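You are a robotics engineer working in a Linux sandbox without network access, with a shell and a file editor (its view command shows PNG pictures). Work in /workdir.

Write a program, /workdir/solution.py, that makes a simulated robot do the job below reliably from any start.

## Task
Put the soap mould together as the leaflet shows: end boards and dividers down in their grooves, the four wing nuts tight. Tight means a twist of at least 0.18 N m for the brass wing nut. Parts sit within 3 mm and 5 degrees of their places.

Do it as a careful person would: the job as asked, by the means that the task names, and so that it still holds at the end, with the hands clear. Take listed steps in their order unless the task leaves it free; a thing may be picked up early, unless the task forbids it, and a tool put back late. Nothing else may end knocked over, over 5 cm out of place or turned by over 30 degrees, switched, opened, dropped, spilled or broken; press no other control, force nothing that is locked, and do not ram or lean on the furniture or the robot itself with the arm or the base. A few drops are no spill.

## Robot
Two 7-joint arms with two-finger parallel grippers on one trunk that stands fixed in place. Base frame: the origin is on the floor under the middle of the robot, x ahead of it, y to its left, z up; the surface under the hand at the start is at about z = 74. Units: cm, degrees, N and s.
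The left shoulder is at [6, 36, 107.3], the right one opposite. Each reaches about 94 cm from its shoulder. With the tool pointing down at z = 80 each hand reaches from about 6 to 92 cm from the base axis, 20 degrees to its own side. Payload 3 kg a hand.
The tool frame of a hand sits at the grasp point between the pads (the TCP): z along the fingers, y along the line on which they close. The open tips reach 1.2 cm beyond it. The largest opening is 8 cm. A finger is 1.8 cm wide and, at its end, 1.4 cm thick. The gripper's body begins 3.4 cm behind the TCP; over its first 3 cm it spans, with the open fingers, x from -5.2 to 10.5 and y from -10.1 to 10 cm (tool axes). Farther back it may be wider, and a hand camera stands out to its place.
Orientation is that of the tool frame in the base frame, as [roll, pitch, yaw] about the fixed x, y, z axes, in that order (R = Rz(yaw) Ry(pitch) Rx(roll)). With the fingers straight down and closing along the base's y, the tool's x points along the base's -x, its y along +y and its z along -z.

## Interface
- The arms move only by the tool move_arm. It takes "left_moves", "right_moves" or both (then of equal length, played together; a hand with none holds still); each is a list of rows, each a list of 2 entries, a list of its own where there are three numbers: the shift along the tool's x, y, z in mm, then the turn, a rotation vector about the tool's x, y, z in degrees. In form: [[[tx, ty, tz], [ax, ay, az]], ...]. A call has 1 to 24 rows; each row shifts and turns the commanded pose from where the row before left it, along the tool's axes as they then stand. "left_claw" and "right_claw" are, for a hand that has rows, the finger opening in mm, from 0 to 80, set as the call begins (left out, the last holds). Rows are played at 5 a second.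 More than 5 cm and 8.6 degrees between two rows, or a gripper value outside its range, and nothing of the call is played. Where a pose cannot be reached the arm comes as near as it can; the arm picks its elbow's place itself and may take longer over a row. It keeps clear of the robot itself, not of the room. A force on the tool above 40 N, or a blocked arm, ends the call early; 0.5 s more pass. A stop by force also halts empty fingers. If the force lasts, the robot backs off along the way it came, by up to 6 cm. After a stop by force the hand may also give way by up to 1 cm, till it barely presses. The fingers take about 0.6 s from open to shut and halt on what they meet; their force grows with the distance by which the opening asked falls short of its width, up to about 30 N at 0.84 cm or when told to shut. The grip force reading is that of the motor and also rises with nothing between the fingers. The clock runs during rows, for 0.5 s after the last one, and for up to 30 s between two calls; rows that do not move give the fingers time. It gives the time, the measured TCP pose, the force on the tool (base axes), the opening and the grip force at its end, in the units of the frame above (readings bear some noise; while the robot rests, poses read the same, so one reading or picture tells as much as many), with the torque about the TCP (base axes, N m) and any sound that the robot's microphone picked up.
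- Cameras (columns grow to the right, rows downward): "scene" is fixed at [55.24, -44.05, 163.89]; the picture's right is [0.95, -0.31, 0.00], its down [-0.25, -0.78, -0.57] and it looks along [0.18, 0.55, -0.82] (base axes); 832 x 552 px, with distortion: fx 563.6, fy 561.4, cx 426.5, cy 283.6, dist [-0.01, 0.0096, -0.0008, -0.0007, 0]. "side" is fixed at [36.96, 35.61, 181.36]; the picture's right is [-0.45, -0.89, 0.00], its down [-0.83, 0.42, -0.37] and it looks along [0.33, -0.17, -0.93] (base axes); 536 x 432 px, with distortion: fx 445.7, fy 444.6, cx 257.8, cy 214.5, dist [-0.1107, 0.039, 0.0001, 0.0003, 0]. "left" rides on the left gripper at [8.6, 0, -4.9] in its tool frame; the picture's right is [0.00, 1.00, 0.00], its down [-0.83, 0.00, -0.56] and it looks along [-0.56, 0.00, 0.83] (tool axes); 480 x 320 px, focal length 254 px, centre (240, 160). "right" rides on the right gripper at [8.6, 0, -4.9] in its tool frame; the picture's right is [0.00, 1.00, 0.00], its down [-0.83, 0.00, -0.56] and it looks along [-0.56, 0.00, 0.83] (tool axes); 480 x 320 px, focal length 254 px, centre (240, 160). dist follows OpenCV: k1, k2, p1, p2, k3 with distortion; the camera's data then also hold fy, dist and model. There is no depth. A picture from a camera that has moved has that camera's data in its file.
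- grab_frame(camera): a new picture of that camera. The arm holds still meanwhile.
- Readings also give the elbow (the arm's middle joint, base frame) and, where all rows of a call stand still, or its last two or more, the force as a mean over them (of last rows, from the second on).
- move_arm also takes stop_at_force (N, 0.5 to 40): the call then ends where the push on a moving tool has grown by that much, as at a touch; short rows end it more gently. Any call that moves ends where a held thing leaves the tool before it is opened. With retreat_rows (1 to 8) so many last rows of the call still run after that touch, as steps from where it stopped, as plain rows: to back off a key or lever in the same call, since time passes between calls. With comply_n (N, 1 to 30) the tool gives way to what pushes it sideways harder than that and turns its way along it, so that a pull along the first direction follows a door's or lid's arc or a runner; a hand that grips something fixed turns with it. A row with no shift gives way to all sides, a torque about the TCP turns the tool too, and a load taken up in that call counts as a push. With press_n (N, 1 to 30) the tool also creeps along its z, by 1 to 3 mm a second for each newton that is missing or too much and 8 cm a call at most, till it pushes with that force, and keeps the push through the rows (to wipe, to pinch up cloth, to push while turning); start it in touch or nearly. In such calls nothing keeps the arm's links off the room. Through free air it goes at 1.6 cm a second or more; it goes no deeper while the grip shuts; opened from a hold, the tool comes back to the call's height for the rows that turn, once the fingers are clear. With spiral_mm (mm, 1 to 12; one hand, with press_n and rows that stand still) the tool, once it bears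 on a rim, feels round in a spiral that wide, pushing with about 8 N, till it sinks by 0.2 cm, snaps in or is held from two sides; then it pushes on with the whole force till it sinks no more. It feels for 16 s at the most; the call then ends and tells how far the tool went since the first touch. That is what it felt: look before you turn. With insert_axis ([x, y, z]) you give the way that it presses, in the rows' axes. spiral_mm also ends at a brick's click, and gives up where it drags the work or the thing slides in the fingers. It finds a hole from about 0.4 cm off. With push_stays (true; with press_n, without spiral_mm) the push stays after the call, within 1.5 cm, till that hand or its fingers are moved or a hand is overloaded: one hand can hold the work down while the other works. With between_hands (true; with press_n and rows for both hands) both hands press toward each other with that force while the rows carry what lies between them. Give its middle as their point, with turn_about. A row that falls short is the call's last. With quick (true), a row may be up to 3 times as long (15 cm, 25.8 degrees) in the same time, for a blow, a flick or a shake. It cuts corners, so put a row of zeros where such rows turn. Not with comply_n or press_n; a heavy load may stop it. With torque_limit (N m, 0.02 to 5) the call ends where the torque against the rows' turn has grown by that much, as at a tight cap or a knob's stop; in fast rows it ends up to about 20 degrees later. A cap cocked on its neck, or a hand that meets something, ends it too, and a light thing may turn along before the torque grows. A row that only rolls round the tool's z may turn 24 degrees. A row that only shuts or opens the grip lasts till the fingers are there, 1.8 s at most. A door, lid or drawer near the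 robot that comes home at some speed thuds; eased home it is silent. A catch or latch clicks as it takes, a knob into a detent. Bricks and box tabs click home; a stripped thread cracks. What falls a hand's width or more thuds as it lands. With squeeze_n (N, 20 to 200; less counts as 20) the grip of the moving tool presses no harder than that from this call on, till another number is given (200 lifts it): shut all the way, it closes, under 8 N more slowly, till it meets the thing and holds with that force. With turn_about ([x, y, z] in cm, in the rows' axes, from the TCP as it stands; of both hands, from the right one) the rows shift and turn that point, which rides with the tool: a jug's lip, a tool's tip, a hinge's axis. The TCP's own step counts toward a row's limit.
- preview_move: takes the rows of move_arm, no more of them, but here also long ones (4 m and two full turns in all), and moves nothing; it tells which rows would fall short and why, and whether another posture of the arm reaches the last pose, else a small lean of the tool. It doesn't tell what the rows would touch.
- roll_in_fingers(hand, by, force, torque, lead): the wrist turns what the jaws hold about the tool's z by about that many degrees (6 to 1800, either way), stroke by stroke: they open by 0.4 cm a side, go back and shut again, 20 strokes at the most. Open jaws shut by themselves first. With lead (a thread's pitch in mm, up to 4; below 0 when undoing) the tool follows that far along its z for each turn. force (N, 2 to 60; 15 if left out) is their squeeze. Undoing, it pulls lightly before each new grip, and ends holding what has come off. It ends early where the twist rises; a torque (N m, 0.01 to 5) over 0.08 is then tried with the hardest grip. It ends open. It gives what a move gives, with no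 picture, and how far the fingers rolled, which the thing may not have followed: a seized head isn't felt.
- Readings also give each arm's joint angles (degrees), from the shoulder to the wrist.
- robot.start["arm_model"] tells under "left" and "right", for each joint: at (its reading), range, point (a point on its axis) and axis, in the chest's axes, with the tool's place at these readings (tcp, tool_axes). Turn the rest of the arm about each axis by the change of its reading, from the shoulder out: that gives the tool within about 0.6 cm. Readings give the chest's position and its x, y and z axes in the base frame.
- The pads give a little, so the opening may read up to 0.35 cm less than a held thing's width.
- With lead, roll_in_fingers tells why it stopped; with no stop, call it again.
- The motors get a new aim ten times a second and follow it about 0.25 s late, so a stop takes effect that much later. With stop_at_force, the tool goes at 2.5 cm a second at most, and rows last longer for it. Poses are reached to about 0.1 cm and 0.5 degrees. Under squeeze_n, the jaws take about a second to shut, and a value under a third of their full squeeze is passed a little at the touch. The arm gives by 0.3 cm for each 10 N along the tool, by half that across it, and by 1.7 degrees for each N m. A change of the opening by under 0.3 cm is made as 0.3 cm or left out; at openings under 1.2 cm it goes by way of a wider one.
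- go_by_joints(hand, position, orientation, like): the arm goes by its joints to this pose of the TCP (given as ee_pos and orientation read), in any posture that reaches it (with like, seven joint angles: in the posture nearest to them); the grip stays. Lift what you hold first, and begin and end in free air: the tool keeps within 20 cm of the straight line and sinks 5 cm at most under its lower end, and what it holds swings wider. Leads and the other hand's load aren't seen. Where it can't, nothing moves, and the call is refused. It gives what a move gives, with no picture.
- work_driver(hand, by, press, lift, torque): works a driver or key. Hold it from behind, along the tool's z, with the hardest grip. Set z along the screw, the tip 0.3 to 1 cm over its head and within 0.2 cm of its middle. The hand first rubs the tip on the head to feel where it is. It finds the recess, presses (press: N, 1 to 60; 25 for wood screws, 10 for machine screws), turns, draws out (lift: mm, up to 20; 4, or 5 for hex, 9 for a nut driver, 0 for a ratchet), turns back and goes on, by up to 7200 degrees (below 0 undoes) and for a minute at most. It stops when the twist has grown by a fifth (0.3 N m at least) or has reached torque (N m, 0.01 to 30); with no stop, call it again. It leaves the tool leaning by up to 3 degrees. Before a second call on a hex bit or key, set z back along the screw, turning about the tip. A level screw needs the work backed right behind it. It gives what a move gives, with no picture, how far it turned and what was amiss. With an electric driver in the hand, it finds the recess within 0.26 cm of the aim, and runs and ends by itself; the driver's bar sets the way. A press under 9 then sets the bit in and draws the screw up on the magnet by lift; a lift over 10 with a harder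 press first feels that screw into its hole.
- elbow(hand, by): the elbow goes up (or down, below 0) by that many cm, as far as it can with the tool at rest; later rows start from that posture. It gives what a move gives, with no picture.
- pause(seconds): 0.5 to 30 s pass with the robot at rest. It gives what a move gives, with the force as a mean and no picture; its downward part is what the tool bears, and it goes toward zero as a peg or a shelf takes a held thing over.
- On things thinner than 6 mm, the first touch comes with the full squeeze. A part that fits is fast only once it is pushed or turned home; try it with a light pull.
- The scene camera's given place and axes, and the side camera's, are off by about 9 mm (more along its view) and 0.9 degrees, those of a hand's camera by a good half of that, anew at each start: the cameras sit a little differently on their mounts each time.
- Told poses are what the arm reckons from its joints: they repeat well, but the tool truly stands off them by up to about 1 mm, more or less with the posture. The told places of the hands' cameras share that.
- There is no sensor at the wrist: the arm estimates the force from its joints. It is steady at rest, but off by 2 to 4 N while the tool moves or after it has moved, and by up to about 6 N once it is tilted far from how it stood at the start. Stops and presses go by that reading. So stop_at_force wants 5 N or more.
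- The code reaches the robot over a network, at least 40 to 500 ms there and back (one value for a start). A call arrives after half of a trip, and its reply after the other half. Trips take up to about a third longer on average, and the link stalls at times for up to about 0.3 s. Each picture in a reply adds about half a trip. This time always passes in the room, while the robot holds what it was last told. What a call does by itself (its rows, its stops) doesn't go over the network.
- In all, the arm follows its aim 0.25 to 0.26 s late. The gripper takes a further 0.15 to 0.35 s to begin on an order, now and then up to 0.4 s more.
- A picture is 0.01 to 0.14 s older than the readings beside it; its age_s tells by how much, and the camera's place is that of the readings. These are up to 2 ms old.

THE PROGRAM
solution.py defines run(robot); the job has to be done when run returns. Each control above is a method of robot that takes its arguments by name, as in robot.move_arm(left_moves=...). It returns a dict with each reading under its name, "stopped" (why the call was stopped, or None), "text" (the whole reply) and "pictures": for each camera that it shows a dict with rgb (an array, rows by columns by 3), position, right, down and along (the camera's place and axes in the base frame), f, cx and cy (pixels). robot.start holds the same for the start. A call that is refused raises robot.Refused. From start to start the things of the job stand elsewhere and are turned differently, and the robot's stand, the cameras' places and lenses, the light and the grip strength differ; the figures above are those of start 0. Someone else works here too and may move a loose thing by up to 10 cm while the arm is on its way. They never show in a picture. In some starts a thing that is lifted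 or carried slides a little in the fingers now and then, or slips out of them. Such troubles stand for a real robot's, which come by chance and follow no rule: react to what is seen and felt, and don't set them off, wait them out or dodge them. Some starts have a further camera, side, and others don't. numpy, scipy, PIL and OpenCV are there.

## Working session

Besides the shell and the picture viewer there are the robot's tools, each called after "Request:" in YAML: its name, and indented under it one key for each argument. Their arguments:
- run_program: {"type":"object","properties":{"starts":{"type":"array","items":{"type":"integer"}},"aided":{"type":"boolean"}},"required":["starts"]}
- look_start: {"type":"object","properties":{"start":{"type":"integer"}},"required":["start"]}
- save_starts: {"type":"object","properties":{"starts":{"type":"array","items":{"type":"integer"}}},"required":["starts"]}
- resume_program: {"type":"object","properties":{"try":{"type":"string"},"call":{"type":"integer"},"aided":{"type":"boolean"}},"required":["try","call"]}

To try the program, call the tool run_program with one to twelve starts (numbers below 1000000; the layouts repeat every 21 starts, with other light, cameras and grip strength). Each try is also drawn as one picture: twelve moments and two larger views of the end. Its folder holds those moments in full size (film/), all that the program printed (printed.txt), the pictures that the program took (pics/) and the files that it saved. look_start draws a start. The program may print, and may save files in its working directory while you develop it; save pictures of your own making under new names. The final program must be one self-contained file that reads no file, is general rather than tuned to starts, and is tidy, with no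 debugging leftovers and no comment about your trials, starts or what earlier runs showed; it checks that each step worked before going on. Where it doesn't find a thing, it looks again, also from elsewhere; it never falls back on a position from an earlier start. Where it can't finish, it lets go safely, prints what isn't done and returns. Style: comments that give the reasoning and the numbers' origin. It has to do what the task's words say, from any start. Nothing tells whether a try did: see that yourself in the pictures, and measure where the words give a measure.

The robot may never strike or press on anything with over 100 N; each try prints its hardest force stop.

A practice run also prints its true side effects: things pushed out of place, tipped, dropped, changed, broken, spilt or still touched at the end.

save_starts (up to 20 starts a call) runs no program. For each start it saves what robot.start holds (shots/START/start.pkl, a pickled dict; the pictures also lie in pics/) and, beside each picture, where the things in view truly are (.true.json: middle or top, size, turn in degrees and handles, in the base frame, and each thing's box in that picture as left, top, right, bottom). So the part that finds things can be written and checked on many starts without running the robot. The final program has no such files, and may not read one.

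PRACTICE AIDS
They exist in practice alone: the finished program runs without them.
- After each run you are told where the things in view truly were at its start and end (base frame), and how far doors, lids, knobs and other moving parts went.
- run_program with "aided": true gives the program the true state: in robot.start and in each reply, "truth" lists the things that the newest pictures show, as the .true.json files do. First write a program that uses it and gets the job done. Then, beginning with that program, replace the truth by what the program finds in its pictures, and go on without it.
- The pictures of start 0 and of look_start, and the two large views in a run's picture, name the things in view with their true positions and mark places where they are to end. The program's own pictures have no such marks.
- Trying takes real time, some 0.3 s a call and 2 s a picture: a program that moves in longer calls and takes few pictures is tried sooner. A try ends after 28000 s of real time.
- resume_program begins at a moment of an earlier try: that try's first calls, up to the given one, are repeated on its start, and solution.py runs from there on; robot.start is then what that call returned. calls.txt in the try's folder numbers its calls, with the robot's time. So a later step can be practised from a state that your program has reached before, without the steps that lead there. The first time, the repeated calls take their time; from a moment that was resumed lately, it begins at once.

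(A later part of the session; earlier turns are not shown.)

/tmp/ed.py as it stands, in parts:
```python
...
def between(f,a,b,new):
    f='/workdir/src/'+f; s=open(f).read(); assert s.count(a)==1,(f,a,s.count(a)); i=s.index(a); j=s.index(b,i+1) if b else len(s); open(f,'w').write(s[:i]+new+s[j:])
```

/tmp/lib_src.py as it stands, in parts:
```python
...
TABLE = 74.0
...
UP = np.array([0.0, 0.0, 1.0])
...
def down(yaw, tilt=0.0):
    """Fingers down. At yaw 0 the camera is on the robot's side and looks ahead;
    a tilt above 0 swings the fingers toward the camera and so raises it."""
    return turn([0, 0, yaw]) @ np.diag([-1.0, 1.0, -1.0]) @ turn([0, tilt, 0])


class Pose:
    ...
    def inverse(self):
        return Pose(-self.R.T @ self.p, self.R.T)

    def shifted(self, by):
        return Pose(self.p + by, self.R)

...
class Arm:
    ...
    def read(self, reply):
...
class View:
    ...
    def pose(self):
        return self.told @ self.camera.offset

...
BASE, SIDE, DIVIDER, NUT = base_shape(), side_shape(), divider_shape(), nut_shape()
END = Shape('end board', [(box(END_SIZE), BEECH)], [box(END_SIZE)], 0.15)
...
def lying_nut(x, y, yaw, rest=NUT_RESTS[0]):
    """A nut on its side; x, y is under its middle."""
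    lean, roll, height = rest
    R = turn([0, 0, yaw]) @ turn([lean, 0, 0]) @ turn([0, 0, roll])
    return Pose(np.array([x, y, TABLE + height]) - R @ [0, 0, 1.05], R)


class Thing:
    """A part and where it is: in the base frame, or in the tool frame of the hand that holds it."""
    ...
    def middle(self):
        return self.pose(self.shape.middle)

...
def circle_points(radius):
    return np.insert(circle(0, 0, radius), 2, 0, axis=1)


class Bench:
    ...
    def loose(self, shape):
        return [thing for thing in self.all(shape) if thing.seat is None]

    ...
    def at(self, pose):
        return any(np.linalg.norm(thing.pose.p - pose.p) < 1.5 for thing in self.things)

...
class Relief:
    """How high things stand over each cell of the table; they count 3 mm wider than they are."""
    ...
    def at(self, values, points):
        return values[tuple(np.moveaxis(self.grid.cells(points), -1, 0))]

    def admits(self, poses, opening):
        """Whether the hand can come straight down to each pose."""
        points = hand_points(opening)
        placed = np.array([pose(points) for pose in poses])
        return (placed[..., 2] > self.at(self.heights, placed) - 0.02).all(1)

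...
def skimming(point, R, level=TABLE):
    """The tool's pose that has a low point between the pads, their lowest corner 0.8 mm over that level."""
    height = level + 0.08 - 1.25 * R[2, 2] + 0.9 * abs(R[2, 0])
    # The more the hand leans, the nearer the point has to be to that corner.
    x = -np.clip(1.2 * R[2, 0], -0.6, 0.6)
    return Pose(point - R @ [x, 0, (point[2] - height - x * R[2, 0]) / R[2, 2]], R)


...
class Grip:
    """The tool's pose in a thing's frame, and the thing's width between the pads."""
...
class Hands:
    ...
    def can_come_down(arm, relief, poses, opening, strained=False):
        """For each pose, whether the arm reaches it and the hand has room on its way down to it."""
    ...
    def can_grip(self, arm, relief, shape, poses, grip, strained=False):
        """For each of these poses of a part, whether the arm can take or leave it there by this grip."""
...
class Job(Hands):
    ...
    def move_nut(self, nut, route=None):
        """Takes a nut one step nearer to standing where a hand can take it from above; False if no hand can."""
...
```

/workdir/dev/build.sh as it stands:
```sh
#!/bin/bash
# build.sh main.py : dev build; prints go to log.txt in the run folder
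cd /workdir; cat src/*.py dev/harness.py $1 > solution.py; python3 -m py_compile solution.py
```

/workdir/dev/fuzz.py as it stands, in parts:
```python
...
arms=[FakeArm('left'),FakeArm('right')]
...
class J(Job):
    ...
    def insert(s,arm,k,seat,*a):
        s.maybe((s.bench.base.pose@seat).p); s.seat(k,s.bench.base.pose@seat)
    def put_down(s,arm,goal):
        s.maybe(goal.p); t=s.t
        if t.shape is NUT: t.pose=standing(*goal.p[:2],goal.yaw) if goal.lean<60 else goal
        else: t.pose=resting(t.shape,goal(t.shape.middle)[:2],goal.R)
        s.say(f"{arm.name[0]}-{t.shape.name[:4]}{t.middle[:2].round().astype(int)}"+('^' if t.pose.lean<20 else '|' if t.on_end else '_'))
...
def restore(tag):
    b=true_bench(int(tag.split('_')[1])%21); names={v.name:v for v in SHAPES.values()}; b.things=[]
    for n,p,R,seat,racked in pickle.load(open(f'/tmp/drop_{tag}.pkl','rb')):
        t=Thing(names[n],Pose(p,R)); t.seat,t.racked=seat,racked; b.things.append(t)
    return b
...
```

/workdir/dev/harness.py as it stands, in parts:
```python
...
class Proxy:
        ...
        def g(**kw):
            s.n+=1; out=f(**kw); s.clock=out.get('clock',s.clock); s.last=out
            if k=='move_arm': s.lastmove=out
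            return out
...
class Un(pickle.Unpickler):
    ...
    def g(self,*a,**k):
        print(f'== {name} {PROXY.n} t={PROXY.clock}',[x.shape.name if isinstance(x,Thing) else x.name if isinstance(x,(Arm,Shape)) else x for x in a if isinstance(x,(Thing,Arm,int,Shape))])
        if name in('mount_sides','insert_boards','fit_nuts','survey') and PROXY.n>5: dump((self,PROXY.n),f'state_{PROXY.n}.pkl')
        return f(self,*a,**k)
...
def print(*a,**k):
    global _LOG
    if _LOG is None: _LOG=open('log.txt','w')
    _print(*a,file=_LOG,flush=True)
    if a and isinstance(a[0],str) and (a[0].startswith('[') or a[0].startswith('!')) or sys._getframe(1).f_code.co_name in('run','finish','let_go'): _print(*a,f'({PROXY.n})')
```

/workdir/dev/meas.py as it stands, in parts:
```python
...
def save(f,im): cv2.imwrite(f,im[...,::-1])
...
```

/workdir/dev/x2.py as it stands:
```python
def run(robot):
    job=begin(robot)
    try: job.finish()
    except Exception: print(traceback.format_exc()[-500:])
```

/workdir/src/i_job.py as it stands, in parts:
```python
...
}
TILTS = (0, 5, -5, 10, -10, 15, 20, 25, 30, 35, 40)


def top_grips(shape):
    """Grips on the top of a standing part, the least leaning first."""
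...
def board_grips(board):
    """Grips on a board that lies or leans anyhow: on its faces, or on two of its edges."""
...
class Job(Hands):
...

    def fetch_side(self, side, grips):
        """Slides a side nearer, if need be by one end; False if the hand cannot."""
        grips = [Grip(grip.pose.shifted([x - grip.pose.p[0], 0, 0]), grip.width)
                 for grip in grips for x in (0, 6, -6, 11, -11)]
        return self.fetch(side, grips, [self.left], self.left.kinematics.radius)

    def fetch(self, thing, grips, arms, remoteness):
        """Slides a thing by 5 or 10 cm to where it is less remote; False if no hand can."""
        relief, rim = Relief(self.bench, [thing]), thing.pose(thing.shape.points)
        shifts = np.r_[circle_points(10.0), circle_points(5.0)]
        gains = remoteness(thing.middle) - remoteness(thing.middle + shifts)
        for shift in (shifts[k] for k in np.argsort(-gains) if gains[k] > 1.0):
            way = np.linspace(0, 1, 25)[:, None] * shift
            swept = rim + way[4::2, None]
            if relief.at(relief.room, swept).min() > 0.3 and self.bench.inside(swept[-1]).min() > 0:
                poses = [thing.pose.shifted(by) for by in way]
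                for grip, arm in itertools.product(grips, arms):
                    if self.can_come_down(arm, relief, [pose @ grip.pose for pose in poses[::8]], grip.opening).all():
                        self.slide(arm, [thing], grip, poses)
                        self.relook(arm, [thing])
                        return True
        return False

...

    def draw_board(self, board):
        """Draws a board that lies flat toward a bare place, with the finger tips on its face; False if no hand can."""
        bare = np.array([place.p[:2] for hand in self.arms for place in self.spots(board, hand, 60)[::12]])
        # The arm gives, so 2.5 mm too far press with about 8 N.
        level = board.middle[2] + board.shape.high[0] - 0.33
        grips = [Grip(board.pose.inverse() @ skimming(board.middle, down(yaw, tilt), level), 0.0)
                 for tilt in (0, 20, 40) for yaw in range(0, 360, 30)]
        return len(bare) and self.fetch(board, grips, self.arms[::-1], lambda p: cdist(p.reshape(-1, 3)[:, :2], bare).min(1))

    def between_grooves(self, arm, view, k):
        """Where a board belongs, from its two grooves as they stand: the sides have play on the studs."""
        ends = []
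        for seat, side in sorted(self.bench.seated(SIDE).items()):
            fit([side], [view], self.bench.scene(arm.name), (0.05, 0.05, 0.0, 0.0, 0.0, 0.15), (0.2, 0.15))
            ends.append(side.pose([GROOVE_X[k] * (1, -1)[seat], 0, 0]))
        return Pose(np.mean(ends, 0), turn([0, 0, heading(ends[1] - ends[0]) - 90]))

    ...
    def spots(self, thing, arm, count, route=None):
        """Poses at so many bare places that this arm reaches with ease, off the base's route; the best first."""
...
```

```bash
cd /workdir; pkill -f "fuzz.py NUT"; cd dev; cat > /tmp/d.py <<'E'
import sys; sys.path.insert(0,'/workdir/dev')
from fuzz import *
for tag in 'NUT_0','NUT_9':
    b=restore(tag); print([(t.middle.round(1),round(t.pose.lean),round(t.pose.yaw),t.pose.R[2].round(2)) for t in b.loose(NUT)], b.state)
    j=J(b,NUT,np.random.default_rng(0)); j.dropped=Thing(NUT,Pose())
    nut=min(b.loose(NUT),key=lambda t:np.linalg.norm(t.middle[:2]-{'NUT_0':(70,56),'NUT_9':(55,-9)}[tag]))
    for k in range(3):
        j.move_nut(nut); print(j.log[-1:],j.g.width,nut.middle,nut.pose.lean,nut.pose.R[2])
E
OMP_NUM_THREADS=1 python3 /tmp/d.py; python3 -c "
from PIL import Image
im=[Image.open(f'/tmp/fz_END_{k}.png') for k in (8,15,18,19,23,24)]; w,h=im[0].size
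W=Image.new('RGB',(2*w,3*h)); [W.paste(x,(w*(i%2),h*(i//2))) for i,x in enumerate(im)]; W.save('/tmp/s.png')"
```

```text
[(array([69.9, 55.6, 75. ]), 180, -67, array([ 0.,  0., -1.])), (array([91.5, 13.3, 74.6]), 114, 28, array([ 0.  ,  0.91, -0.41]))] [ 59.6   9.1 -88. ]
['l-wing[78 16]_'] 3.8 [78.    16.    75.025] 179.99999852122068 [ 0.  0. -1.]
['l-wing[78 16]_'] 3.8 [78.    16.    76.102] 89.99999999999999 [0. 1. 0.]
['l-wing[78 16]_'] 3.8 [78.    16.    76.102] 89.99999999999999 [0. 1. 0.]
[(array([71.4, 49.3, 74.6]), 114, -167, array([ 0.  ,  0.91, -0.41])), (array([54.5, -9. , 75. ]), 180, -102, array([ 0.,  0., -1.])), (array([60. , 50. , 74.6]), 114, -136, array([ 0.  ,  0.91, -0.41])), (array([66. , 54. , 74.6]), 114, 166, array([ 0.  ,  0.91, -0.41]))] [  75.896    9.043 -172.771]
['l-wing[76 28]_'] 3.8 [76.    28.    75.025] 180.0 [ 0.  0. -1.]
['l-wing[76 28]_'] 3.8 [76.    28.    76.102] 89.99999999999999 [-0.  1.  0.]
['l-wing[76 28]_'] 3.8 [76.    28.    76.102] 89.99999999999999 [-0.  1.  0.]
```

View /tmp/s.png

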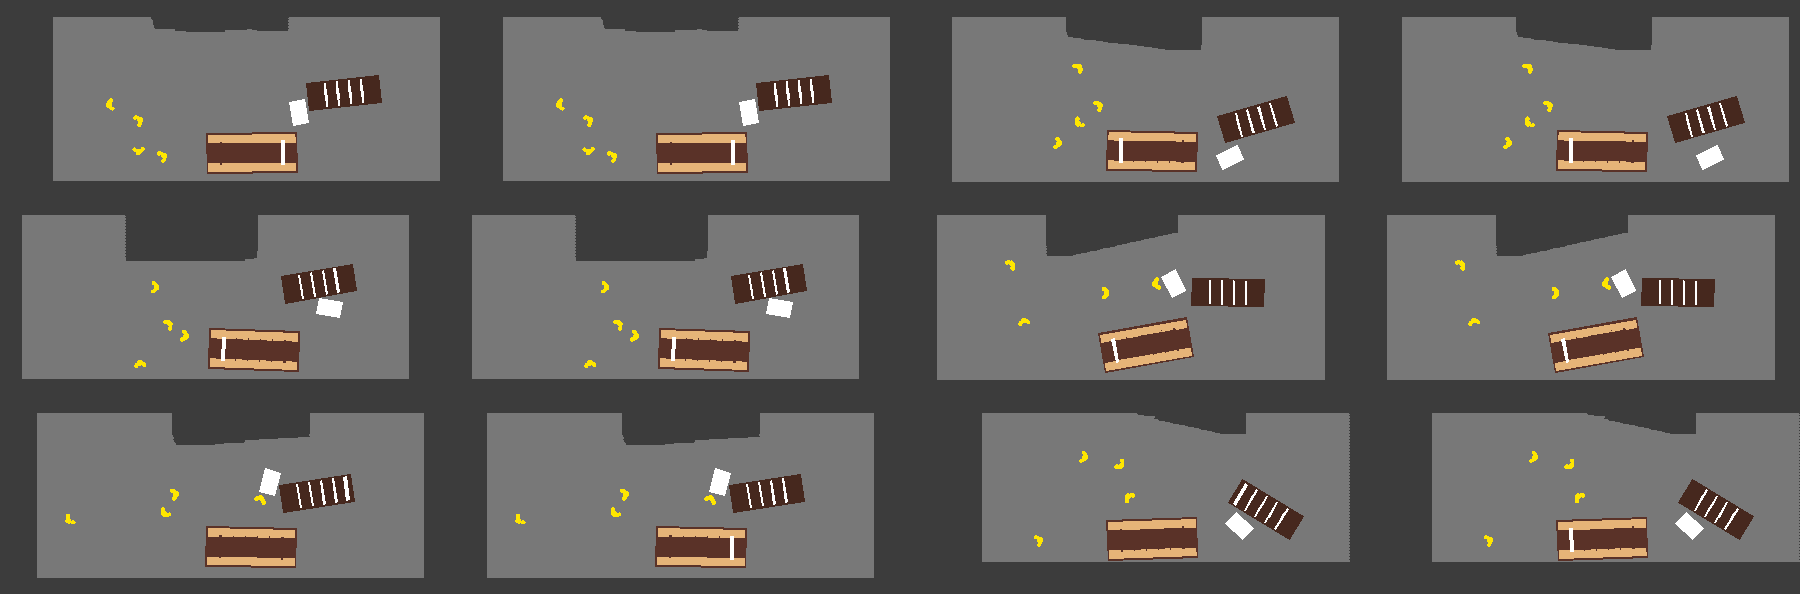

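```bash
cd /workdir; pkill -f fuzz.py; python3 - <<'E'
import sys; sys.path.insert(0,'/workdir/dev'); from ed import *
between('i_job.py',"    def fetch_side(self, side, grips):","            way = np.linspace(0, 1, 25)",'''    def fetch_side(self, side, grips):
        """Slides a side nearer, if need be by one end; False if the hand cannot."""
        grips = [Grip(grip.pose.shifted([x - grip.pose.p[0], 0, 0]), grip.width)
                 for grip in grips for x in (0, 6, -6, 11, -11)]
        radius = self.left.kinematics.radius
        return self.fetch(side, grips, [self.left], radius(side.middle) - radius(side.middle + SHIFTS))

    def fetch(self, thing, grips, arms, gains):
        """Slides a thing by that one of the SHIFTS which gains most, in cm; False if no hand can."""
        relief, rim = Relief(self.bench, [thing]), thing.pose(thing.shape.points)
        for shift in (SHIFTS[k] for k in np.argsort(-gains) if gains[k] > 1.0):
''')
between('i_job.py',"    def draw_board(self, board):","    def between_grooves(",'''    def draw_board(self, board):
        """Draws a board that lies flat out of a tight spot, with the finger tips on its face; False if no hand can."""
        relief, ends = Relief(self.bench, [board]), [board.pose.shifted(shift) for shift in SHIFTS]
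        bare = np.reshape([place.p for hand in self.arms for place in self.spots(board, hand, 60)], (-1, 3))
        remote = cdist(board.middle + np.r_[[0 * UP], SHIFTS] - TABLE * UP, bare).min(1, initial=99)
        # Best is a place where a hand can take it, next best one nearer to the open table.
        able = [self.can_grip(arm, relief, board.shape, ends, grip) for grip in board_grips(board) for arm in self.arms]
        gains = remote[0] - remote[1:] + 15 * np.minimum(np.sum(able, 0), 3)
        # The arm gives, so 2.5 mm too far press with about 8 N.
        level = board.middle[2] + board.shape.high[0] - 0.33
        grips = [Grip(board.pose.inverse() @ skimming(board.middle, down(board_yaw + yaw, tilt), level), 0.0)
                 for tilt in (0, 20, 40) for yaw in range(0, 360, 15)]
        return self.fetch(board, grips, self.arms[::-1], gains)

'''.replace('board_yaw + yaw','yaw'))
sub('i_job.py',"TILTS = (0, 5, -5, 10, -10, 15, 20, 25, 30, 35, 40)\n","TILTS = (0, 5, -5, 10, -10, 15, 20, 25, 30, 35, 40)\n# The ways by which a part may be slid over the table.\nSHIFTS = np.r_[circle_points(5.0), circle_points(10.0), circle_points(15.0)]\n")
s=open('/workdir/dev/fuzz.py').read()
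s=s.replace("if goal.lean<60 else goal\n","if goal.lean<60 else goal if goal(NUT.middle)[2]<75.3 else lying_nut(*goal(NUT.middle)[:2],goal.yaw)\n")
open('/workdir/dev/fuzz.py','w').write(s)
E
cd dev; (OMP_NUM_THREADS=1 nohup python3 fuzz.py END 8,15,18,19,23,24,0 > /tmp/f1.out 2>&1 &); OMP_NUM_THREADS=1 timeout 570 python3 fuzz.py NUT 0 30 > /tmp/f2.out 2>&1; cut -c1-200 /tmp/f1.out; wc -l /tmp/f2.out; cut -c1-200 /tmp/f2.out | grep -v " ok "
```

```text
END_8 31 ok drop[ 75 -12] slide-end board(78,-9) r-end [ 60 -24]_ l-end [ 60 -24]_ seat
END_15 22 ok drop[ 60 -22] slide-end board(59,-26) l-end [ 60 -24]_ r-end [ 60 -26]^ seat
END_18 22 ok drop[ 76 -22] slide-end board(75,-31) r-end [ 68 -24]_ seat
END_19 18 FAILED no hand can take the end board drop[84 -3]
END_23 30 FAILED no hand can take the end board drop[83 -2] seat
END_24 28 FAILED no hand can take the end board drop[ 69 -25] seat
END_0 24 ok drop[ 86 -19] slide-end board(88,-23) r-end [ 60 -20]_ r-end [ 60 -18]^ seat
30 /tmp/f2.out
```

```bash
cd /workdir/dev; cat > /tmp/d.py <<'E'
import sys; sys.path.insert(0,'/workdir/dev')
from fuzz import *
b=restore('END_24'); j=J(b,END,np.random.default_rng(0)); j.dropped=Thing(NUT,Pose())
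board=[t for t in b.loose(END) if t.pose.lean>6][0]
def fetch(thing,grips,arms,gains):
    print(gains.round(0)); relief=Relief(b,[thing])
    for arm in arms: print([ (int((thing.pose@g.pose).tool_yaw),int(np.linalg.norm((thing.pose@g.pose).tool_lean))) for g in grips if j.can_come_down(arm,relief,[thing.pose@g.pose],1.4)[0]], sum(relief.admits([thing.pose@g.pose for g in grips],1.4)))
    rim=thing.pose(thing.shape.points)
    print([round(float(relief.at(relief.room,rim+(np.linspace(0,1,25)[:,None]*s)[4::2,None]).min()),1) for s in SHIFTS])
j.fetch=fetch; j.draw_board(board)
E
OMP_NUM_THREADS=1 python3 /tmp/d.py
```

```text
[ -4.  -2.  -0.   0.   1.   1.   0.   1.  -0.  -2.  -4.  -5.  -8.  -3.  -1.  -2.  -0.  43.  41.  -2.  -2.  -6.  -8. -10.  -9.  -3.  -3.  -7.  -5.  38.  36.
  38.  -7.  -8.  -6. -10.]
[(-45, 0), (-30, 0), (-15, 0), (119, 20), (135, 20), (150, 20), (105, 40), (119, 40), (135, 40), (150, 40)] 13
[(150, 40)] 13
[0.0, 0.0, 1.0, 1.4, 1.8, 1.8, 1.7, 1.4, 0.9, 0.0, 0.0, 0.0, 0.0, 0.0, 1.0, 0.0, 0.6, 2.7, 2.4, 1.9, 0.7, 0.0, 0.0, 0.0, 0.0, 0.0, 1.0, 0.0, 0.0, 2.1, 3.1, 2.2, 0.7, 0.0, 0.0, 0.0]
```

```bash
cd /workdir; awk 'length>120 && !/# DEV$/{print FILENAME": "FNR}' src/*.py; dev/build.sh dev/x2.py
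```

```text
(no output)
```

Request:
run_program:
  starts: [1051]

```text
start 1051: the program ran to its end; ended at 1595 s after 821 calls; force stops 0; side effects: none; picture: runs/075_start1051/film.png
truly, at the start (base frame, cm): mould base middle [62.2, 2.6, 77.8], turned 96.0 degrees; mould side middle [73.0, 27.6, 76.6], turned -4.0 degrees; mould side middle [80.7, 41.4, 76.6], turned -3.0 degrees; end board middle [85.0, -20.3, 77.4], turned -105.0 degrees; mould divider middle [84.0, -24.2, 78.3], turned -105.0 degrees; mould divider middle [83.0, -28.1, 78.3], turned -105.0 degrees; mould divider middle [81.9, -31.9, 78.3], turned -105.0 degrees; mould divider middle [80.9, -35.8, 78.3], turned -105.0 degrees; end board middle [79.9, -39.7, 77.4], turned -105.0 degrees; brass wing nut middle [77.1, 5.7, 74.6], turned -179.0 degrees; brass wing nut middle [71.7, 48.2, 74.6], turned -135.0 degrees; brass wing nut middle [76.8, 33.9, 74.6], turned 170.0 degrees; brass wing nut middle [78.8, -4.2, 74.6], turned -51.0 degrees; slotted block middle [82.4, -30.0, 75.2], turned -105.0 degrees
truly, at the end (base frame, cm): mould base middle [62.2, 2.8, 77.8], turned 95.0 degrees; mould side middle [66.9, 3.3, 78.4], turned 96.0 degrees; mould side middle [57.5, 2.3, 78.4], turned -85.0 degrees; end board middle [63.3, -7.5, 78.4], turned -85.0 degrees; mould divider middle [61.6, 8.7, 79.3], turned -84.0 degrees; mould divider middle [62.1, 4.8, 79.3], turned -84.0 degrees; mould divider middle [62.5, 0.9, 79.3], turned -84.0 degrees; mould divider middle [62.8, -3.1, 79.3], turned -84.0 degrees; end board middle [61.2, 13.0, 78.4], turned -84.0 degrees; brass wing nut middle [56.3, 15.1, 82.0], turned 83.0 degrees; brass wing nut middle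 [68.1, -9.5, 82.0], turned -114.0 degrees; brass wing nut middle [65.7, 16.0, 82.0], turned -103.0 degrees; brass wing nut middle [58.7, -10.4, 82.0], turned -128.0 degrees; slotted block middle [82.4, -30.0, 75.2], turned -105.0 degrees
Looking again: the left arm did not get to [57.6  2.1 88.4]: stopped in row 6 (left hand): the held thing left the tool; the commanded pose is now the measured one. (50)
Looking again: the end board slipped out of the fingers. (204)
Looking again: the left arm did not get to [78.  25.  78.1]: stopped in row 4 (left hand): the held thing left the tool; the commanded pose is now the measured one. (542)
The mould is together. (821)
```

```bash
cd /workdir; ls runs/075_start1051 | grep -v "^v_\|^fit_\|^state\|^survey"; grep -a "^== \(right_side\|fetch\|move_board\|make_room\)" runs/075_start1051/log.txt; grep -a "twist.*False" runs/075_start1051/log.txt; du -sh runs; df -h . | tail -1
```

```text
calls.txt
film
film.png
log.txt
pics
printed.txt
solution.py
    twist 0.010000000000000009 False
    twist 0.72 False
    twist 0.41 False
    twist 0.52 False
    twist 0.72 False
13G	runs
/dev/vda        252G   15G   67G  18% /
```

Request:
run_program:
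  starts: [1059,1060,1061,1062,1063,1064,1065,1066,1067,1068,1069,1070]

```text
start 1059: the program ran to its end; ended at 1355 s after 723 calls; force stops 1, the hardest at 40 N; side effects: none; picture: runs/076_start1059/film.png
truly, at the start (base frame, cm): mould base middle [81.7, 8.3, 77.8], turned -176.0 degrees; mould side middle [81.0, 36.8, 76.6], turned -2.0 degrees; mould side middle [71.4, 43.8, 76.6], turned 2.0 degrees; end board middle [79.8, -18.1, 77.4], turned -84.0 degrees; mould divider middle [80.2, -22.1, 78.3], turned -84.0 degrees; mould divider middle [80.6, -26.1, 78.3], turned -84.0 degrees; mould divider middle [81.0, -30.1, 78.3], turned -84.0 degrees; mould divider middle [81.4, -34.1, 78.3], turned -84.0 degrees; end board middle [81.8, -38.0, 77.4], turned -84.0 degrees; brass wing nut middle [67.8, -4.8, 74.6], turned 46.0 degrees; brass wing nut middle [84.0, 22.6, 74.6], turned 100.0 degrees; brass wing nut middle [71.4, 49.3, 74.6], turned -167.0 degrees; brass wing nut middle [61.2, 21.5, 74.6], turned -76.0 degrees; slotted block middle [80.8, -28.1, 75.2], turned -84.0 degrees
truly, at the end (base frame, cm): mould base middle [61.5, 6.4, 77.8], turned -92.0 degrees; mould side middle [56.8, 6.5, 78.4], turned -92.0 degrees; mould side middle [66.2, 6.2, 78.4], turned 88.0 degrees; end board middle [61.9, 16.6, 78.4], turned -92.0 degrees; mould divider middle [61.6, 12.4, 79.3], turned -92.0 degrees; mould divider middle [61.6, 8.4, 79.3], turned -92.0 degrees; mould divider middle [61.5, 4.4, 79.3], turned -92.0 degrees; mould divider middle [61.3, 0.4, 79.3], turned -92.0 degrees; end board middle [61.1, -3.9, 78.4], turned -92.0 degrees; brass wing nut middle [57.3, 19.4, 82.0], turned -102.0 degrees;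 brass wing nut middle [66.7, 19.0, 82.0], turned -92.0 degrees; brass wing nut middle [56.4, -6.2, 82.0], turned -118.0 degrees; brass wing nut middle [65.8, -6.6, 82.0], turned -116.0 degrees; slotted block middle [80.8, -28.1, 75.2], turned -84.0 degrees
The mould is together. (723)

start 1060: the program ran to its end; ended at 1746 s after 866 calls; force stops 0; side effects: none; picture: runs/076_start1060/film.png
truly, at the start (base frame, cm): mould base middle [76.8, 13.6, 77.8], turned -92.0 degrees; mould side middle [71.9, 48.0, 76.6], turned -1.0 degrees; mould side middle [65.1, 66.3, 76.6], turned -111.0 degrees; end board middle [79.9, -8.8, 77.4], turned -93.0 degrees; mould divider middle [79.7, -12.8, 78.3], turned -93.0 degrees; mould divider middle [79.5, -16.8, 78.3], turned -93.0 degrees; mould divider middle [79.3, -20.8, 78.3], turned -93.0 degrees; mould divider middle [79.0, -24.8, 78.3], turned -93.0 degrees; end board middle [78.8, -28.8, 77.4], turned -93.0 degrees; brass wing nut middle [61.3, 26.1, 74.6], turned 23.0 degrees; brass wing nut middle [76.2, 40.1, 74.6], turned 110.0 degrees; brass wing nut middle [83.6, 32.9, 74.6], turned -4.0 degrees; brass wing nut middle [90.9, 25.0, 74.6], turned 40.0 degrees; slotted block middle [79.4, -18.8, 75.2], turned -93.0 degrees
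truly, at the end (base frame, cm): mould base middle [62.0, 3.9, 77.8], turned -91.0 degrees; mould side middle [57.4, 3.9, 78.4], turned -91.0 degrees; mould side middle [66.7, 3.8, 78.4], turned 89.0 degrees; end board middle [62.2, 14.1, 78.4], turned -91.0 degrees; mould divider middle [62.1, 9.8, 79.3], turned -91.0 degrees; mould divider middle [62.0, 5.9, 79.3], turned -91.0 degrees; mould divider middle [62.0, 1.9, 79.3], turned -90.0 degrees; mould divider middle [61.9, -2.1, 79.3], turned -91.0 degrees; end board middle [61.9, -6.4, 78.4], turned -90.0 degrees; brass wing nut middle [66.5, -9.0, 82.0], turned -104.0 degrees; brass wing nut middle [67.0, 16.6, 82.0], turned -101.0 degrees; brass wing nut middle [57.6, 16.7, 82.0], turned -89.0 degrees; brass wing nut middle [57.1, -8.9, 82.0], turned 62.0 degrees
Looking again: the left arm did not get to [78.  21.  78.1]: stopped in row 3 (left hand): the held thing left the tool; the commanded pose is now the measured one. (646)
The mould is together. (866)

start 1061: the program ran to its end; ended at 1962 s after 952 calls; force stops 0; side effects: none; picture: runs/076_start1061/film.png
truly, at the start (base frame, cm): mould base middle [75.0, 1.0, 77.8], turned -90.0 degrees; mould side middle [75.6, 30.9, 76.6], turned 3.0 degrees; mould side middle [72.4, 44.6, 76.6], turned 179.0 degrees; end board middle [80.5, -19.3, 77.4], turned -81.0 degrees; mould divider middle [81.1, -23.3, 78.3], turned -81.0 degrees; mould divider middle [81.8, -27.2, 78.3], turned -81.0 degrees; mould divider middle [82.4, -31.2, 78.3], turned -81.0 degrees; mould divider middle [83.0, -35.1, 78.3], turned -81.0 degrees; end board middle [83.6, -39.1, 77.4], turned -81.0 degrees; brass wing nut middle [75.5,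 22.0, 74.6], turned -40.0 degrees; brass wing nut middle [89.0, 22.6, 74.6], turned 174.0 degrees; brass wing nut middle [87.4, -5.0, 74.6], turned -9.0 degrees; brass wing nut middle [58.8, 5.3, 74.6], turned -176.0 degrees; slotted block middle [82.1, -29.2, 75.2], turned -81.0 degrees
truly, at the end (base frame, cm): mould base middle [61.7, 21.6, 77.8], turned -89.0 degrees; mould side middle [57.0, 21.5, 78.4], turned -89.0 degrees; mould side middle [66.4, 21.7, 78.4], turned 91.0 degrees; end board middle [61.5, 31.9, 78.4], turned -89.0 degrees; mould divider middle [61.6, 27.7, 79.3], turned -89.0 degrees; mould divider middle [61.6, 23.7, 79.3], turned -89.0 degrees; mould divider middle [61.8, 19.7, 79.3], turned -89.0 degrees; mould divider middle [61.9, 15.7, 79.3], turned -89.0 degrees; end board middle [61.9, 11.4, 78.4], turned -89.0 degrees; brass wing nut middle [66.7, 8.9, 82.0], turned 61.0 degrees; brass wing nut middle [56.8, 34.3, 82.0], turned 73.0 degrees; brass wing nut middle [57.3, 8.7, 82.0], turned -104.0 degrees; brass wing nut middle [66.2, 34.5, 82.0], turned 67.0 degrees; slotted block middle [82.1, -29.2, 75.2], turned -81.0 degrees
Looking again: the left arm did not get to [70.5 30.9 78.1]: stopped in row 13 (left hand): the held thing left the tool; the commanded pose is now the measured one. (468)
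Looking again: the right hand met something at [59.5 -5.2 77.5]. (700)
Looking again: the right hand met something at [59.5 -5.2 77.5]. (762)
The mould is together. (952)

start 1062: the program ran to its end; ended at 1438 s after 720 calls; force stops 0; side effects: none; picture: runs/076_start1062/film.png
truly, at the start (base frame, cm): mould base middle [77.4, 4.0, 77.8], turned -166.0 degrees; mould side middle [74.5, 37.7, 76.6], turned -5.0 degrees; mould side middle [69.4, 52.3, 76.6], turned 41.0 degrees; end board middle [66.2, -11.4, 77.4], turned -86.0 degrees; mould divider middle [66.5, -15.4, 78.3], turned -86.0 degrees; mould divider middle [66.8, -19.4, 78.3], turned -86.0 degrees; mould divider middle [67.1, -23.3, 78.3], turned -86.0 degrees; mould divider middle [67.4, -27.3, 78.3], turned -86.0 degrees; end board middle [67.7, -31.3, 77.4], turned -86.0 degrees; brass wing nut middle [77.2, 18.7, 74.6], turned -78.0 degrees; brass wing nut middle [71.9, 18.2, 74.6], turned -64.0 degrees; brass wing nut middle [82.9, 20.5, 74.6], turned 139.0 degrees; brass wing nut middle [83.3, 29.1, 74.6], turned -79.0 degrees; slotted block middle [66.9, -21.4, 75.2], turned -86.0 degrees
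truly, at the end (base frame, cm): mould base middle [63.7, 10.7, 77.8], turned 101.0 degrees; mould side middle [68.3, 11.7, 78.4], turned 101.0 degrees; mould side middle [59.1, 9.9, 78.4], turned -79.0 degrees; end board middle [65.7, 0.7, 78.4], turned 102.0 degrees; mould divider middle [64.9, 4.9, 79.3], turned 101.0 degrees; mould divider middle [64.1, 8.8, 79.3], turned 102.0 degrees; mould divider middle [63.3, 12.7, 79.3], turned 101.0 degrees; mould divider middle [62.5, 16.7, 79.3], turned 102.0 degrees; end board middle [61.7, 20.9, 78.4], turned 101.0 degrees; brass wing nut middle [70.8, -0.9, 82.0], turned -109.0 degrees; brass wing nut middle [65.9, 24.2, 82.0], turned 98.0 degrees; brass wing nut middle [56.7, 22.4, 82.0], turned 88.0 degrees; brass wing nut middle [61.6, -2.7, 82.0], turned -109.0 degrees; slotted block middle [66.9, -21.4, 75.2], turned -86.0 degrees
The mould is together. (720)

start 1063: the program ran to its end; ended at 1302 s after 653 calls; force stops 0; side effects: none; picture: runs/076_start1063/film.png
truly, at the start (base frame, cm): mould base middle [73.0, -4.9, 77.8], turned 174.0 degrees; mould side middle [74.0, 34.5, 76.6], turned 0.0 degrees; mould side middle [70.0, 43.5, 76.6], turned 180.0 degrees; end board middle [81.6, -19.7, 77.4], turned -96.0 degrees; mould divider middle [81.2, -23.7, 78.3], turned -96.0 degrees; mould divider middle [80.7, -27.7, 78.3], turned -96.0 degrees; mould divider middle [80.3, -31.6, 78.3], turned -96.0 degrees; mould divider middle [79.8, -35.6, 78.3], turned -96.0 degrees; end board middle [79.4, -39.6, 77.4], turned -96.0 degrees; brass wing nut middle [64.2, 20.9, 74.6], turned 153.0 degrees; brass wing nut middle [79.4, 28.8, 74.6], turned 155.0 degrees; brass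 wing nut middle [89.4, 7.3, 74.6], turned -116.0 degrees; brass wing nut middle [69.6, 10.0, 74.6], turned 134.0 degrees
truly, at the end (base frame, cm): mould base middle [61.0, 2.4, 77.8], turned 90.0 degrees; mould side middle [65.7, 2.5, 78.4], turned 90.0 degrees; mould side middle [56.2, 2.5, 78.4], turned -90.0 degrees; end board middle [61.0, 12.7, 78.4], turned -90.0 degrees; mould divider middle [61.0, 8.5, 79.3], turned -90.0 degrees; mould divider middle [61.0, 4.5, 79.3], turned -90.0 degrees; mould divider middle [61.0, 0.5, 79.3], turned -90.0 degrees; mould divider middle [61.0, -3.6, 79.3], turned -90.0 degrees; end board middle [61.0, -7.8, 78.4], turned -90.0 degrees; brass wing nut middle [56.3, 15.2, 82.0], turned -106.0 degrees; brass wing nut middle [65.7, -10.4, 82.0], turned -124.0 degrees; brass wing nut middle [56.3, -10.4, 82.0], turned -121.0 degrees; brass wing nut middle [65.7, 15.2, 82.0], turned 85.0 degrees; slotted block middle [80.5, -29.6, 75.2], turned -96.0 degrees
The mould is together. (653)

start 1064: the program ran to its end; ended at 1493 s after 842 calls; force stops 0; side effects: none; picture: runs/076_start1064/film.png
truly, at the start (base frame, cm): mould base middle [76.7, 3.2, 77.8], turned -179.0 degrees; mould side middle [91.3, 43.3, 76.6], turned 21.0 degrees; mould side middle [64.3, 42.7, 76.6], turned 92.0 degrees; end board middle [77.7, -15.5, 77.4], turned -73.0 degrees; mould divider middle [78.9, -19.3, 78.3], turned -73.0 degrees; mould divider middle [80.1, -23.1, 78.3], turned -73.0 degrees; mould divider middle [81.3, -26.9, 78.3], turned -73.0 degrees; mould divider middle [82.5, -30.7, 78.3], turned -73.0 degrees; end board middle [83.7, -34.6, 77.4], turned -73.0 degrees; brass wing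 nut middle [79.6, 19.9, 74.6], turned 179.0 degrees; brass wing nut middle [66.0, 25.3, 74.6], turned 174.0 degrees; brass wing nut middle [89.9, 31.6, 74.6], turned 3.0 degrees; brass wing nut middle [84.6, 27.2, 74.6], turned 91.0 degrees; slotted block middle [80.7, -25.0, 75.2], turned -73.0 degrees
truly, at the end (base frame, cm): mould base middle [61.9, 4.1, 77.8], turned -94.0 degrees; mould side middle [66.6, 3.8, 78.4], turned 86.0 degrees; mould side middle [57.2, 4.4, 78.4], turned -93.0 degrees; end board middle [62.5, 14.4, 78.4], turned -94.0 degrees; mould divider middle [62.2, 10.1, 79.3], turned -94.0 degrees; mould divider middle [62.1, 6.1, 79.3], turned -94.0 degrees; mould divider middle [61.8, 2.1, 79.3], turned -94.0 degrees; mould divider middle [61.5, -1.9, 79.3], turned -94.0 degrees; end board middle [61.3, -6.1, 78.4], turned -94.0 degrees; brass wing nut middle [58.0, 17.2, 82.0], turned -106.0 degrees; brass wing nut middle [56.4, -8.3, 82.0], turned 58.0 degrees; brass wing nut middle [65.8, -8.9, 82.0], turned 59.0 degrees; brass wing nut middle [67.4, 16.6, 82.0], turned -98.0 degrees; slotted block middle [80.7, -25.0, 75.2], turned -73.0 degrees
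Looking again: the wing nut is not where it was. (501)
Looking again: the wing nut is not where it was. (635)
Looking again: the wing nut did not come tight. (748)
The mould is together. (842)

start 1065: the program ran to its end; ended at 1376 s after 660 calls; force stops 0; side effects: none; picture: runs/076_start1065/film.png
truly, at the start (base frame, cm): mould base middle [73.8, 2.2, 77.8], turned -31.0 degrees; mould side middle [74.0, 39.5, 76.6], turned 0.0 degrees; mould side middle [64.5, 53.7, 76.6], turned -135.0 degrees; end board middle [69.4, -20.9, 77.4], turned -74.0 degrees; mould divider middle [70.5, -24.8, 78.3], turned -74.0 degrees; mould divider middle [71.7, -28.6, 78.3], turned -74.0 degrees; mould divider middle [72.8, -32.4, 78.3], turned -74.0 degrees; mould divider middle [73.9, -36.3, 78.3], turned -74.0 degrees; end board middle [75.1, -40.1, 77.4], turned -74.0 degrees; brass wing nut middle [89.5, 28.8, 74.6], turned -134.0 degrees; brass wing nut middle [71.3, 28.4, 74.6], turned 39.0 degrees; brass wing nut middle [64.5, 35.7, 74.6], turned 163.0 degrees; brass wing nut middle [76.9, 22.1, 74.6], turned -149.0 degrees
truly, at the end (base frame, cm): mould base middle [61.7, 3.1, 77.8], turned -92.0 degrees; mould side middle [57.0, 3.3, 78.4], turned -92.0 degrees; mould side middle [66.4, 3.0, 78.4], turned 88.0 degrees; end board middle [62.0, 13.4, 78.4], turned -92.0 degrees; mould divider middle [61.8, 9.1, 79.3], turned -92.0 degrees; mould divider middle [61.7, 5.1, 79.3], turned -92.0 degrees; mould divider middle [61.6, 1.1, 79.3], turned -92.0 degrees; mould divider middle [61.5, -2.9, 79.3], turned -92.0 degrees; end board middle [61.4, -7.2, 78.4], turned -92.0 degrees; brass wing nut middle [66.0, -9.8,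 82.0], turned 70.0 degrees; brass wing nut middle [66.8, 15.8, 82.0], turned -93.0 degrees; brass wing nut middle [57.4, 16.1, 82.0], turned 78.0 degrees; brass wing nut middle [56.7, -9.5, 82.0], turned -110.0 degrees; slotted block middle [72.2, -30.5, 75.2], turned -74.0 degrees
The mould is together. (660)

start 1066: the program ran to its end; ended at 1397 s after 717 calls; force stops 0; side effects: none; picture: runs/076_start1066/film.png
truly, at the start (base frame, cm): mould base middle [76.2, 2.7, 77.8], turned 10.0 degrees; mould side middle [84.6, 34.7, 76.6], turned -13.0 degrees; mould side middle [74.0, 42.5, 76.6], turned 0.0 degrees; end board middle [61.1, -13.9, 77.4], turned -66.0 degrees; mould divider middle [62.7, -17.6, 78.3], turned -66.0 degrees; mould divider middle [64.4, -21.2, 78.3], turned -66.0 degrees; mould divider middle [66.0, -24.8, 78.3], turned -66.0 degrees; mould divider middle [67.7, -28.5, 78.3], turned -66.0 degrees; end board middle [69.3, -32.1, 77.4], turned -66.0 degrees; brass wing nut middle [82.2, 47.9, 74.6], turned -75.0 degrees; brass wing nut middle [84.6, 16.3, 74.6], turned 62.0 degrees; brass wing nut middle [61.7, 16.5, 74.6], turned 55.0 degrees; brass wing nut middle [79.4, 24.3, 74.6], turned 99.0 degrees; slotted block middle [65.2, -23.0, 75.2], turned -66.0 degrees
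truly, at the end (base frame, cm): mould base middle [64.2, 11.3, 77.8], turned -77.0 degrees; mould side middle [68.8, 12.4, 78.4], turned 103.0 degrees; mould side middle [59.6, 10.3, 78.4], turned -77.0 degrees; end board middle [66.6, 1.3, 78.4], turned 103.0 degrees; mould divider middle [65.5, 5.5, 79.3], turned 103.0 degrees; mould divider middle [64.6, 9.4, 79.3], turned 103.0 degrees; mould divider middle [63.6, 13.3, 79.3], turned 103.0 degrees; mould divider middle [62.8, 17.2, 79.3], turned 103.0 degrees; end board middle [61.8, 21.3, 78.4], turned 103.0 degrees; brass wing nut middle [62.5, -2.2, 82.0], turned -117.0 degrees; brass wing nut middle [56.7, 22.7, 82.0], turned 87.0 degrees; brass wing nut middle [65.8, 24.9, 82.0], turned 88.0 degrees; brass wing nut middle [71.7, 0.0, 82.0], turned 67.0 degrees; slotted block middle [65.2, -23.0, 75.2], turned -66.0 degrees
The mould is together. (717)

start 1067: the program ran to its end; ended at 2306 s after 1117 calls; force stops 0; side effects: none; picture: runs/076_start1067/film.png
truly, at the start (base frame, cm): mould base middle [75.0, -4.5, 77.8], turned -90.0 degrees; mould side middle [82.6, 24.4, 76.6], turned 175.0 degrees; mould side middle [72.6, 35.3, 76.6], turned -20.0 degrees; end board middle [72.4, -29.1, 77.4], turned -117.0 degrees; mould divider middle [70.5, -32.6, 78.3], turned -117.0 degrees; mould divider middle [68.7, -36.2, 78.3], turned -117.0 degrees; mould divider middle [66.9, -39.7, 78.3], turned -117.0 degrees; mould divider middle [65.1, -43.3, 78.3], turned -117.0 degrees; end board middle [63.2, -46.9, 77.4], turned -117.0 degrees; brass wing nut middle [62.7, 17.9, 74.6], turned -69.0 degrees; brass wing nut middle [87.2, -5.8, 74.6], turned 89.0 degrees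; brass wing nut middle [85.5, 3.8, 74.6], turned -84.0 degrees; brass wing nut middle [59.3, -1.1, 74.6], turned -69.0 degrees; slotted block middle [67.8, -38.0, 75.2], turned -117.0 degrees
truly, at the end (base frame, cm): mould base middle [61.5, 31.1, 77.8], turned -89.0 degrees; mould side middle [56.8, 31.1, 78.4], turned -89.0 degrees; mould side middle [66.1, 31.2, 78.4], turned 91.0 degrees; end board middle [61.2, 41.4, 78.4], turned -89.0 degrees; mould divider middle [61.3, 37.1, 79.3], turned -89.0 degrees; mould divider middle [61.4, 33.2, 79.3], turned -89.0 degrees; mould divider middle [61.4, 29.2, 79.3], turned -89.0 degrees; mould divider middle [61.5, 25.2, 79.3], turned -89.0 degrees; end board middle [61.5, 20.9, 78.4], turned -89.0 degrees; brass wing nut middle [66.0, 44.0, 82.0], turned 78.0 degrees; brass wing nut middle [66.3, 18.4, 82.0], turned -104.0 degrees; brass wing nut middle [56.9, 18.3, 82.0], turned 81.0 degrees; brass wing nut middle [56.6, 43.9, 82.0], turned -100.0 degrees; slotted block middle [67.8, -37.8, 75.2], turned -118.0 degrees
Looking again: the right arm did not get to [61.7  0.5 89.4]: stopped in row 5 (right hand): the held thing left the tool; the commanded pose is now the measured one. (244)
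Looking again: the slotted block is not where it was. (310)
Looking again: the slotted block is not where it was. (373)
Looking again: the right hand met something at [59.5 -5.3 77.4]. (656)
Looking again: the right hand met something at [59.6 -5.  77.2]. (717)
Looking again: the left arm did not get to [57.  18.2 86. ]: stopped in row 6 (left hand): the held thing left the tool; the commanded pose is now the measured one. (911)
Looking again: the fingers missed the wing nut. (959)
The mould is together. (1117)

start 1068: the program ran to its end; ended at 1379 s after 703 calls; force stops 0; side effects: none; picture: runs/076_start1068/film.png
truly, at the start (base frame, cm): mould base middle [70.5, 8.5, 77.8], turned -172.0 degrees; mould side middle [71.2, 51.9, 76.6], turned -5.0 degrees; mould side middle [82.2, 67.1, 76.6], turned -134.0 degrees; end board middle [81.9, -8.3, 77.4], turned -80.0 degrees; mould divider middle [82.6, -12.2, 78.3], turned -80.0 degrees; mould divider middle [83.3, -16.2, 78.3], turned -80.0 degrees; mould divider middle [84.0, -20.1, 78.3], turned -80.0 degrees; mould divider middle [84.7, -24.0, 78.3], turned -80.0 degrees; end board middle [85.4, -28.0, 77.4], turned -80.0 degrees; brass wing nut middle [82.4, 36.6, 74.6], turned 174.0 degrees; brass wing nut middle [56.7, 41.5, 74.6], turned -81.0 degrees; brass wing nut middle [72.3, 21.1, 74.6], turned 66.0 degrees; brass wing nut middle [66.2, 26.7, 74.6], turned 162.0 degrees; slotted block middle [83.6, -18.1, 75.2], turned -80.0 degrees
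truly, at the end (base frame, cm): mould base middle [61.2, 5.3, 77.8], turned -92.0 degrees; mould side middle [56.5, 5.4, 78.4], turned -92.0 degrees; mould side middle [65.8, 5.1, 78.4], turned 88.0 degrees; end board middle [61.4, 15.6, 78.4], turned -92.0 degrees; mould divider middle [61.3, 11.3, 79.3], turned -92.0 degrees; mould divider middle [61.2, 7.3, 79.3], turned -92.0 degrees; mould divider middle [61.1, 3.2, 79.3], turned -92.0 degrees; mould divider middle [61.0, -0.8, 79.3], turned -92.0 degrees; end board middle [60.7, -5.0, 78.4], turned -92.0 degrees; brass wing nut middle [56.9, 18.2, 82.0], turned 80.0 degrees; brass wing nut middle [56.1, -7.4, 82.0], turned 65.0 degrees; brass wing nut middle [66.2, 17.9, 82.0], turned 82.0 degrees; brass wing nut middle [65.4, -7.7, 82.0], turned -124.0 degrees
The mould is together. (703)

start 1069: the program ran to its end; ended at 1526 s after 722 calls; force stops 0; side effects: none; picture: runs/076_start1069/film.png
truly, at the start (base frame, cm): mould base middle [63.1, 6.2, 77.8], turned -80.0 degrees; mould side middle [85.4, 62.9, 76.6], turned 11.0 degrees; mould side middle [68.1, 54.2, 76.6], turned 3.0 degrees; end board middle [80.9, -11.2, 77.4], turned -91.0 degrees; mould divider middle [80.8, -15.2, 78.3], turned -91.0 degrees; mould divider middle [80.7, -19.2, 78.3], turned -91.0 degrees; mould divider middle [80.6, -23.2, 78.3], turned -91.0 degrees; mould divider middle [80.5, -27.2, 78.3], turned -91.0 degrees; end board middle [80.4, -31.2, 77.4], turned -91.0 degrees; brass wing nut middle [70.9, 46.8, 74.6], turned -76.0 degrees; brass wing nut middle [89.9, 51.3, 74.6], turned -135.0 degrees; brass wing nut middle [83.6, 2.5, 74.6], turned 14.0 degrees; brass wing nut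 middle [80.5, 19.8, 74.6], turned -178.0 degrees
truly, at the end (base frame, cm): mould base middle [62.8, 6.1, 77.8], turned -80.0 degrees; mould side middle [67.4, 7.0, 78.4], turned 100.0 degrees; mould side middle [58.2, 5.3, 78.4], turned -80.0 degrees; end board middle [60.9, 16.2, 78.4], turned -79.0 degrees; mould divider middle [61.8, 12.1, 79.3], turned -80.0 degrees; mould divider middle [62.5, 8.1, 79.3], turned -80.0 degrees; mould divider middle [63.2, 4.2, 79.3], turned -80.0 degrees; mould divider middle [63.9, 0.3, 79.3], turned -80.0 degrees; end board middle [64.7, -4.0, 78.4], turned -80.0 degrees; brass wing nut middle [60.5, -7.3, 82.0], turned 65.0 degrees; brass wing nut middle [69.7, -5.7, 82.0], turned -112.0 degrees; brass wing nut middle [65.2, 19.5, 82.0], turned -90.0 degrees; brass wing nut middle [55.9, 17.9, 82.0], turned -97.0 degrees
Looking again: the fingers missed the wing nut. (346)
The mould is together. (722)

start 1070: the program ran to its end; ended at 2100 s after 1160 calls; force stops 0; side effects: none; picture: runs/076_start1070/film.png
truly, at the start (base frame, cm): mould base middle [73.9, -5.5, 77.8], turned 6.0 degrees; mould side middle [75.5, 34.1, 76.6], turned 0.0 degrees; mould side middle [71.2, 51.2, 76.6], turned -104.0 degrees; end board middle [70.3, -24.2, 77.4], turned -92.0 degrees; mould divider middle [70.2, -28.2, 78.3], turned -92.0 degrees; mould divider middle [70.0, -32.2, 78.3], turned -92.0 degrees; mould divider middle [69.9, -36.1, 78.3], turned -92.0 degrees; mould divider middle [69.8, -40.1, 78.3], turned -92.0 degrees; end board middle [69.7, -44.1, 77.4], turned -92.0 degrees; brass wing nut middle [84.0, 16.8, 74.6], turned 160.0 degrees; brass wing nut middle [88.0, 25.4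, 74.6], turned -31.0 degrees; brass wing nut middle [88.0, 8.3, 74.6], turned -41.0 degrees; brass wing nut middle [79.8, 28.3, 74.6], turned 35.0 degrees; slotted block middle [70.0, -34.1, 75.2], turned -92.0 degrees
truly, at the end (base frame, cm): mould base middle [61.9, 3.6, 77.8], turned 86.0 degrees; mould side middle [57.2, 4.0, 78.4], turned -94.0 degrees; mould side middle [66.6, 3.3, 78.4], turned -94.0 degrees; end board middle [62.8, 13.9, 78.4], turned -95.0 degrees; mould divider middle [62.4, 9.6, 79.3], turned -95.0 degrees; mould divider middle [62.1, 5.6, 79.3], turned -94.0 degrees; mould divider middle [61.8, 1.7, 79.3], turned -94.0 degrees; mould divider middle [61.5, -2.4, 79.3], turned -94.0 degrees; end board middle [61.1, -6.7, 78.4], turned -94.0 degrees; brass wing nut middle [56.3, -8.8, 82.0], turned -120.0 degrees; brass wing nut middle [65.7, -9.5, 82.0], turned -119.0 degrees; brass wing nut middle [58.2, 16.7, 82.0], turned 78.0 degrees; brass wing nut middle [67.6, 16.0, 82.0], turned -101.0 degrees; slotted block middle [70.0, -34.0, 75.2], turned -91.0 degrees
Looking again: the left arm did not get to [66.6  3.2 88.5]: stopped in row 4 (left hand): the held thing left the tool; the commanded pose is now the measured one. (106)
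Looking again: the right arm did not get to [61.8  1.5 89.7]: stopped in row 5 (right hand): the held thing left the tool; the commanded pose is now the measured one. (277)
Looking again: the right arm did not get to [61.8  1.5 89.7]: stopped in row 4 (right hand): the held thing left the tool; the commanded pose is now the measured one. (328)
Looking again: the right arm did not get to [62.5  9.4 89.8]: stopped in row 4 (right hand): the held thing left the tool; the commanded pose is now the measured one. (416)
Looking again: the left arm did not get to [76.  29.  78.1]: stopped in row 6 (left hand): the held thing left the tool; the commanded pose is now the measured one. (603)
Looking again: the fingers missed the wing nut. (672)
Looking again: the left arm did not get to [60.5 32.9 78.1]: stopped in row 4 (left hand): the held thing left the tool; the commanded pose is now the measured one. (742)
Looking again: the left arm did not get to [70.4 30.1 77.3]: stopped in row 7 (left hand): the held thing left the tool; the commanded pose is now the measured one. (884)
The mould is together. (1160)
```

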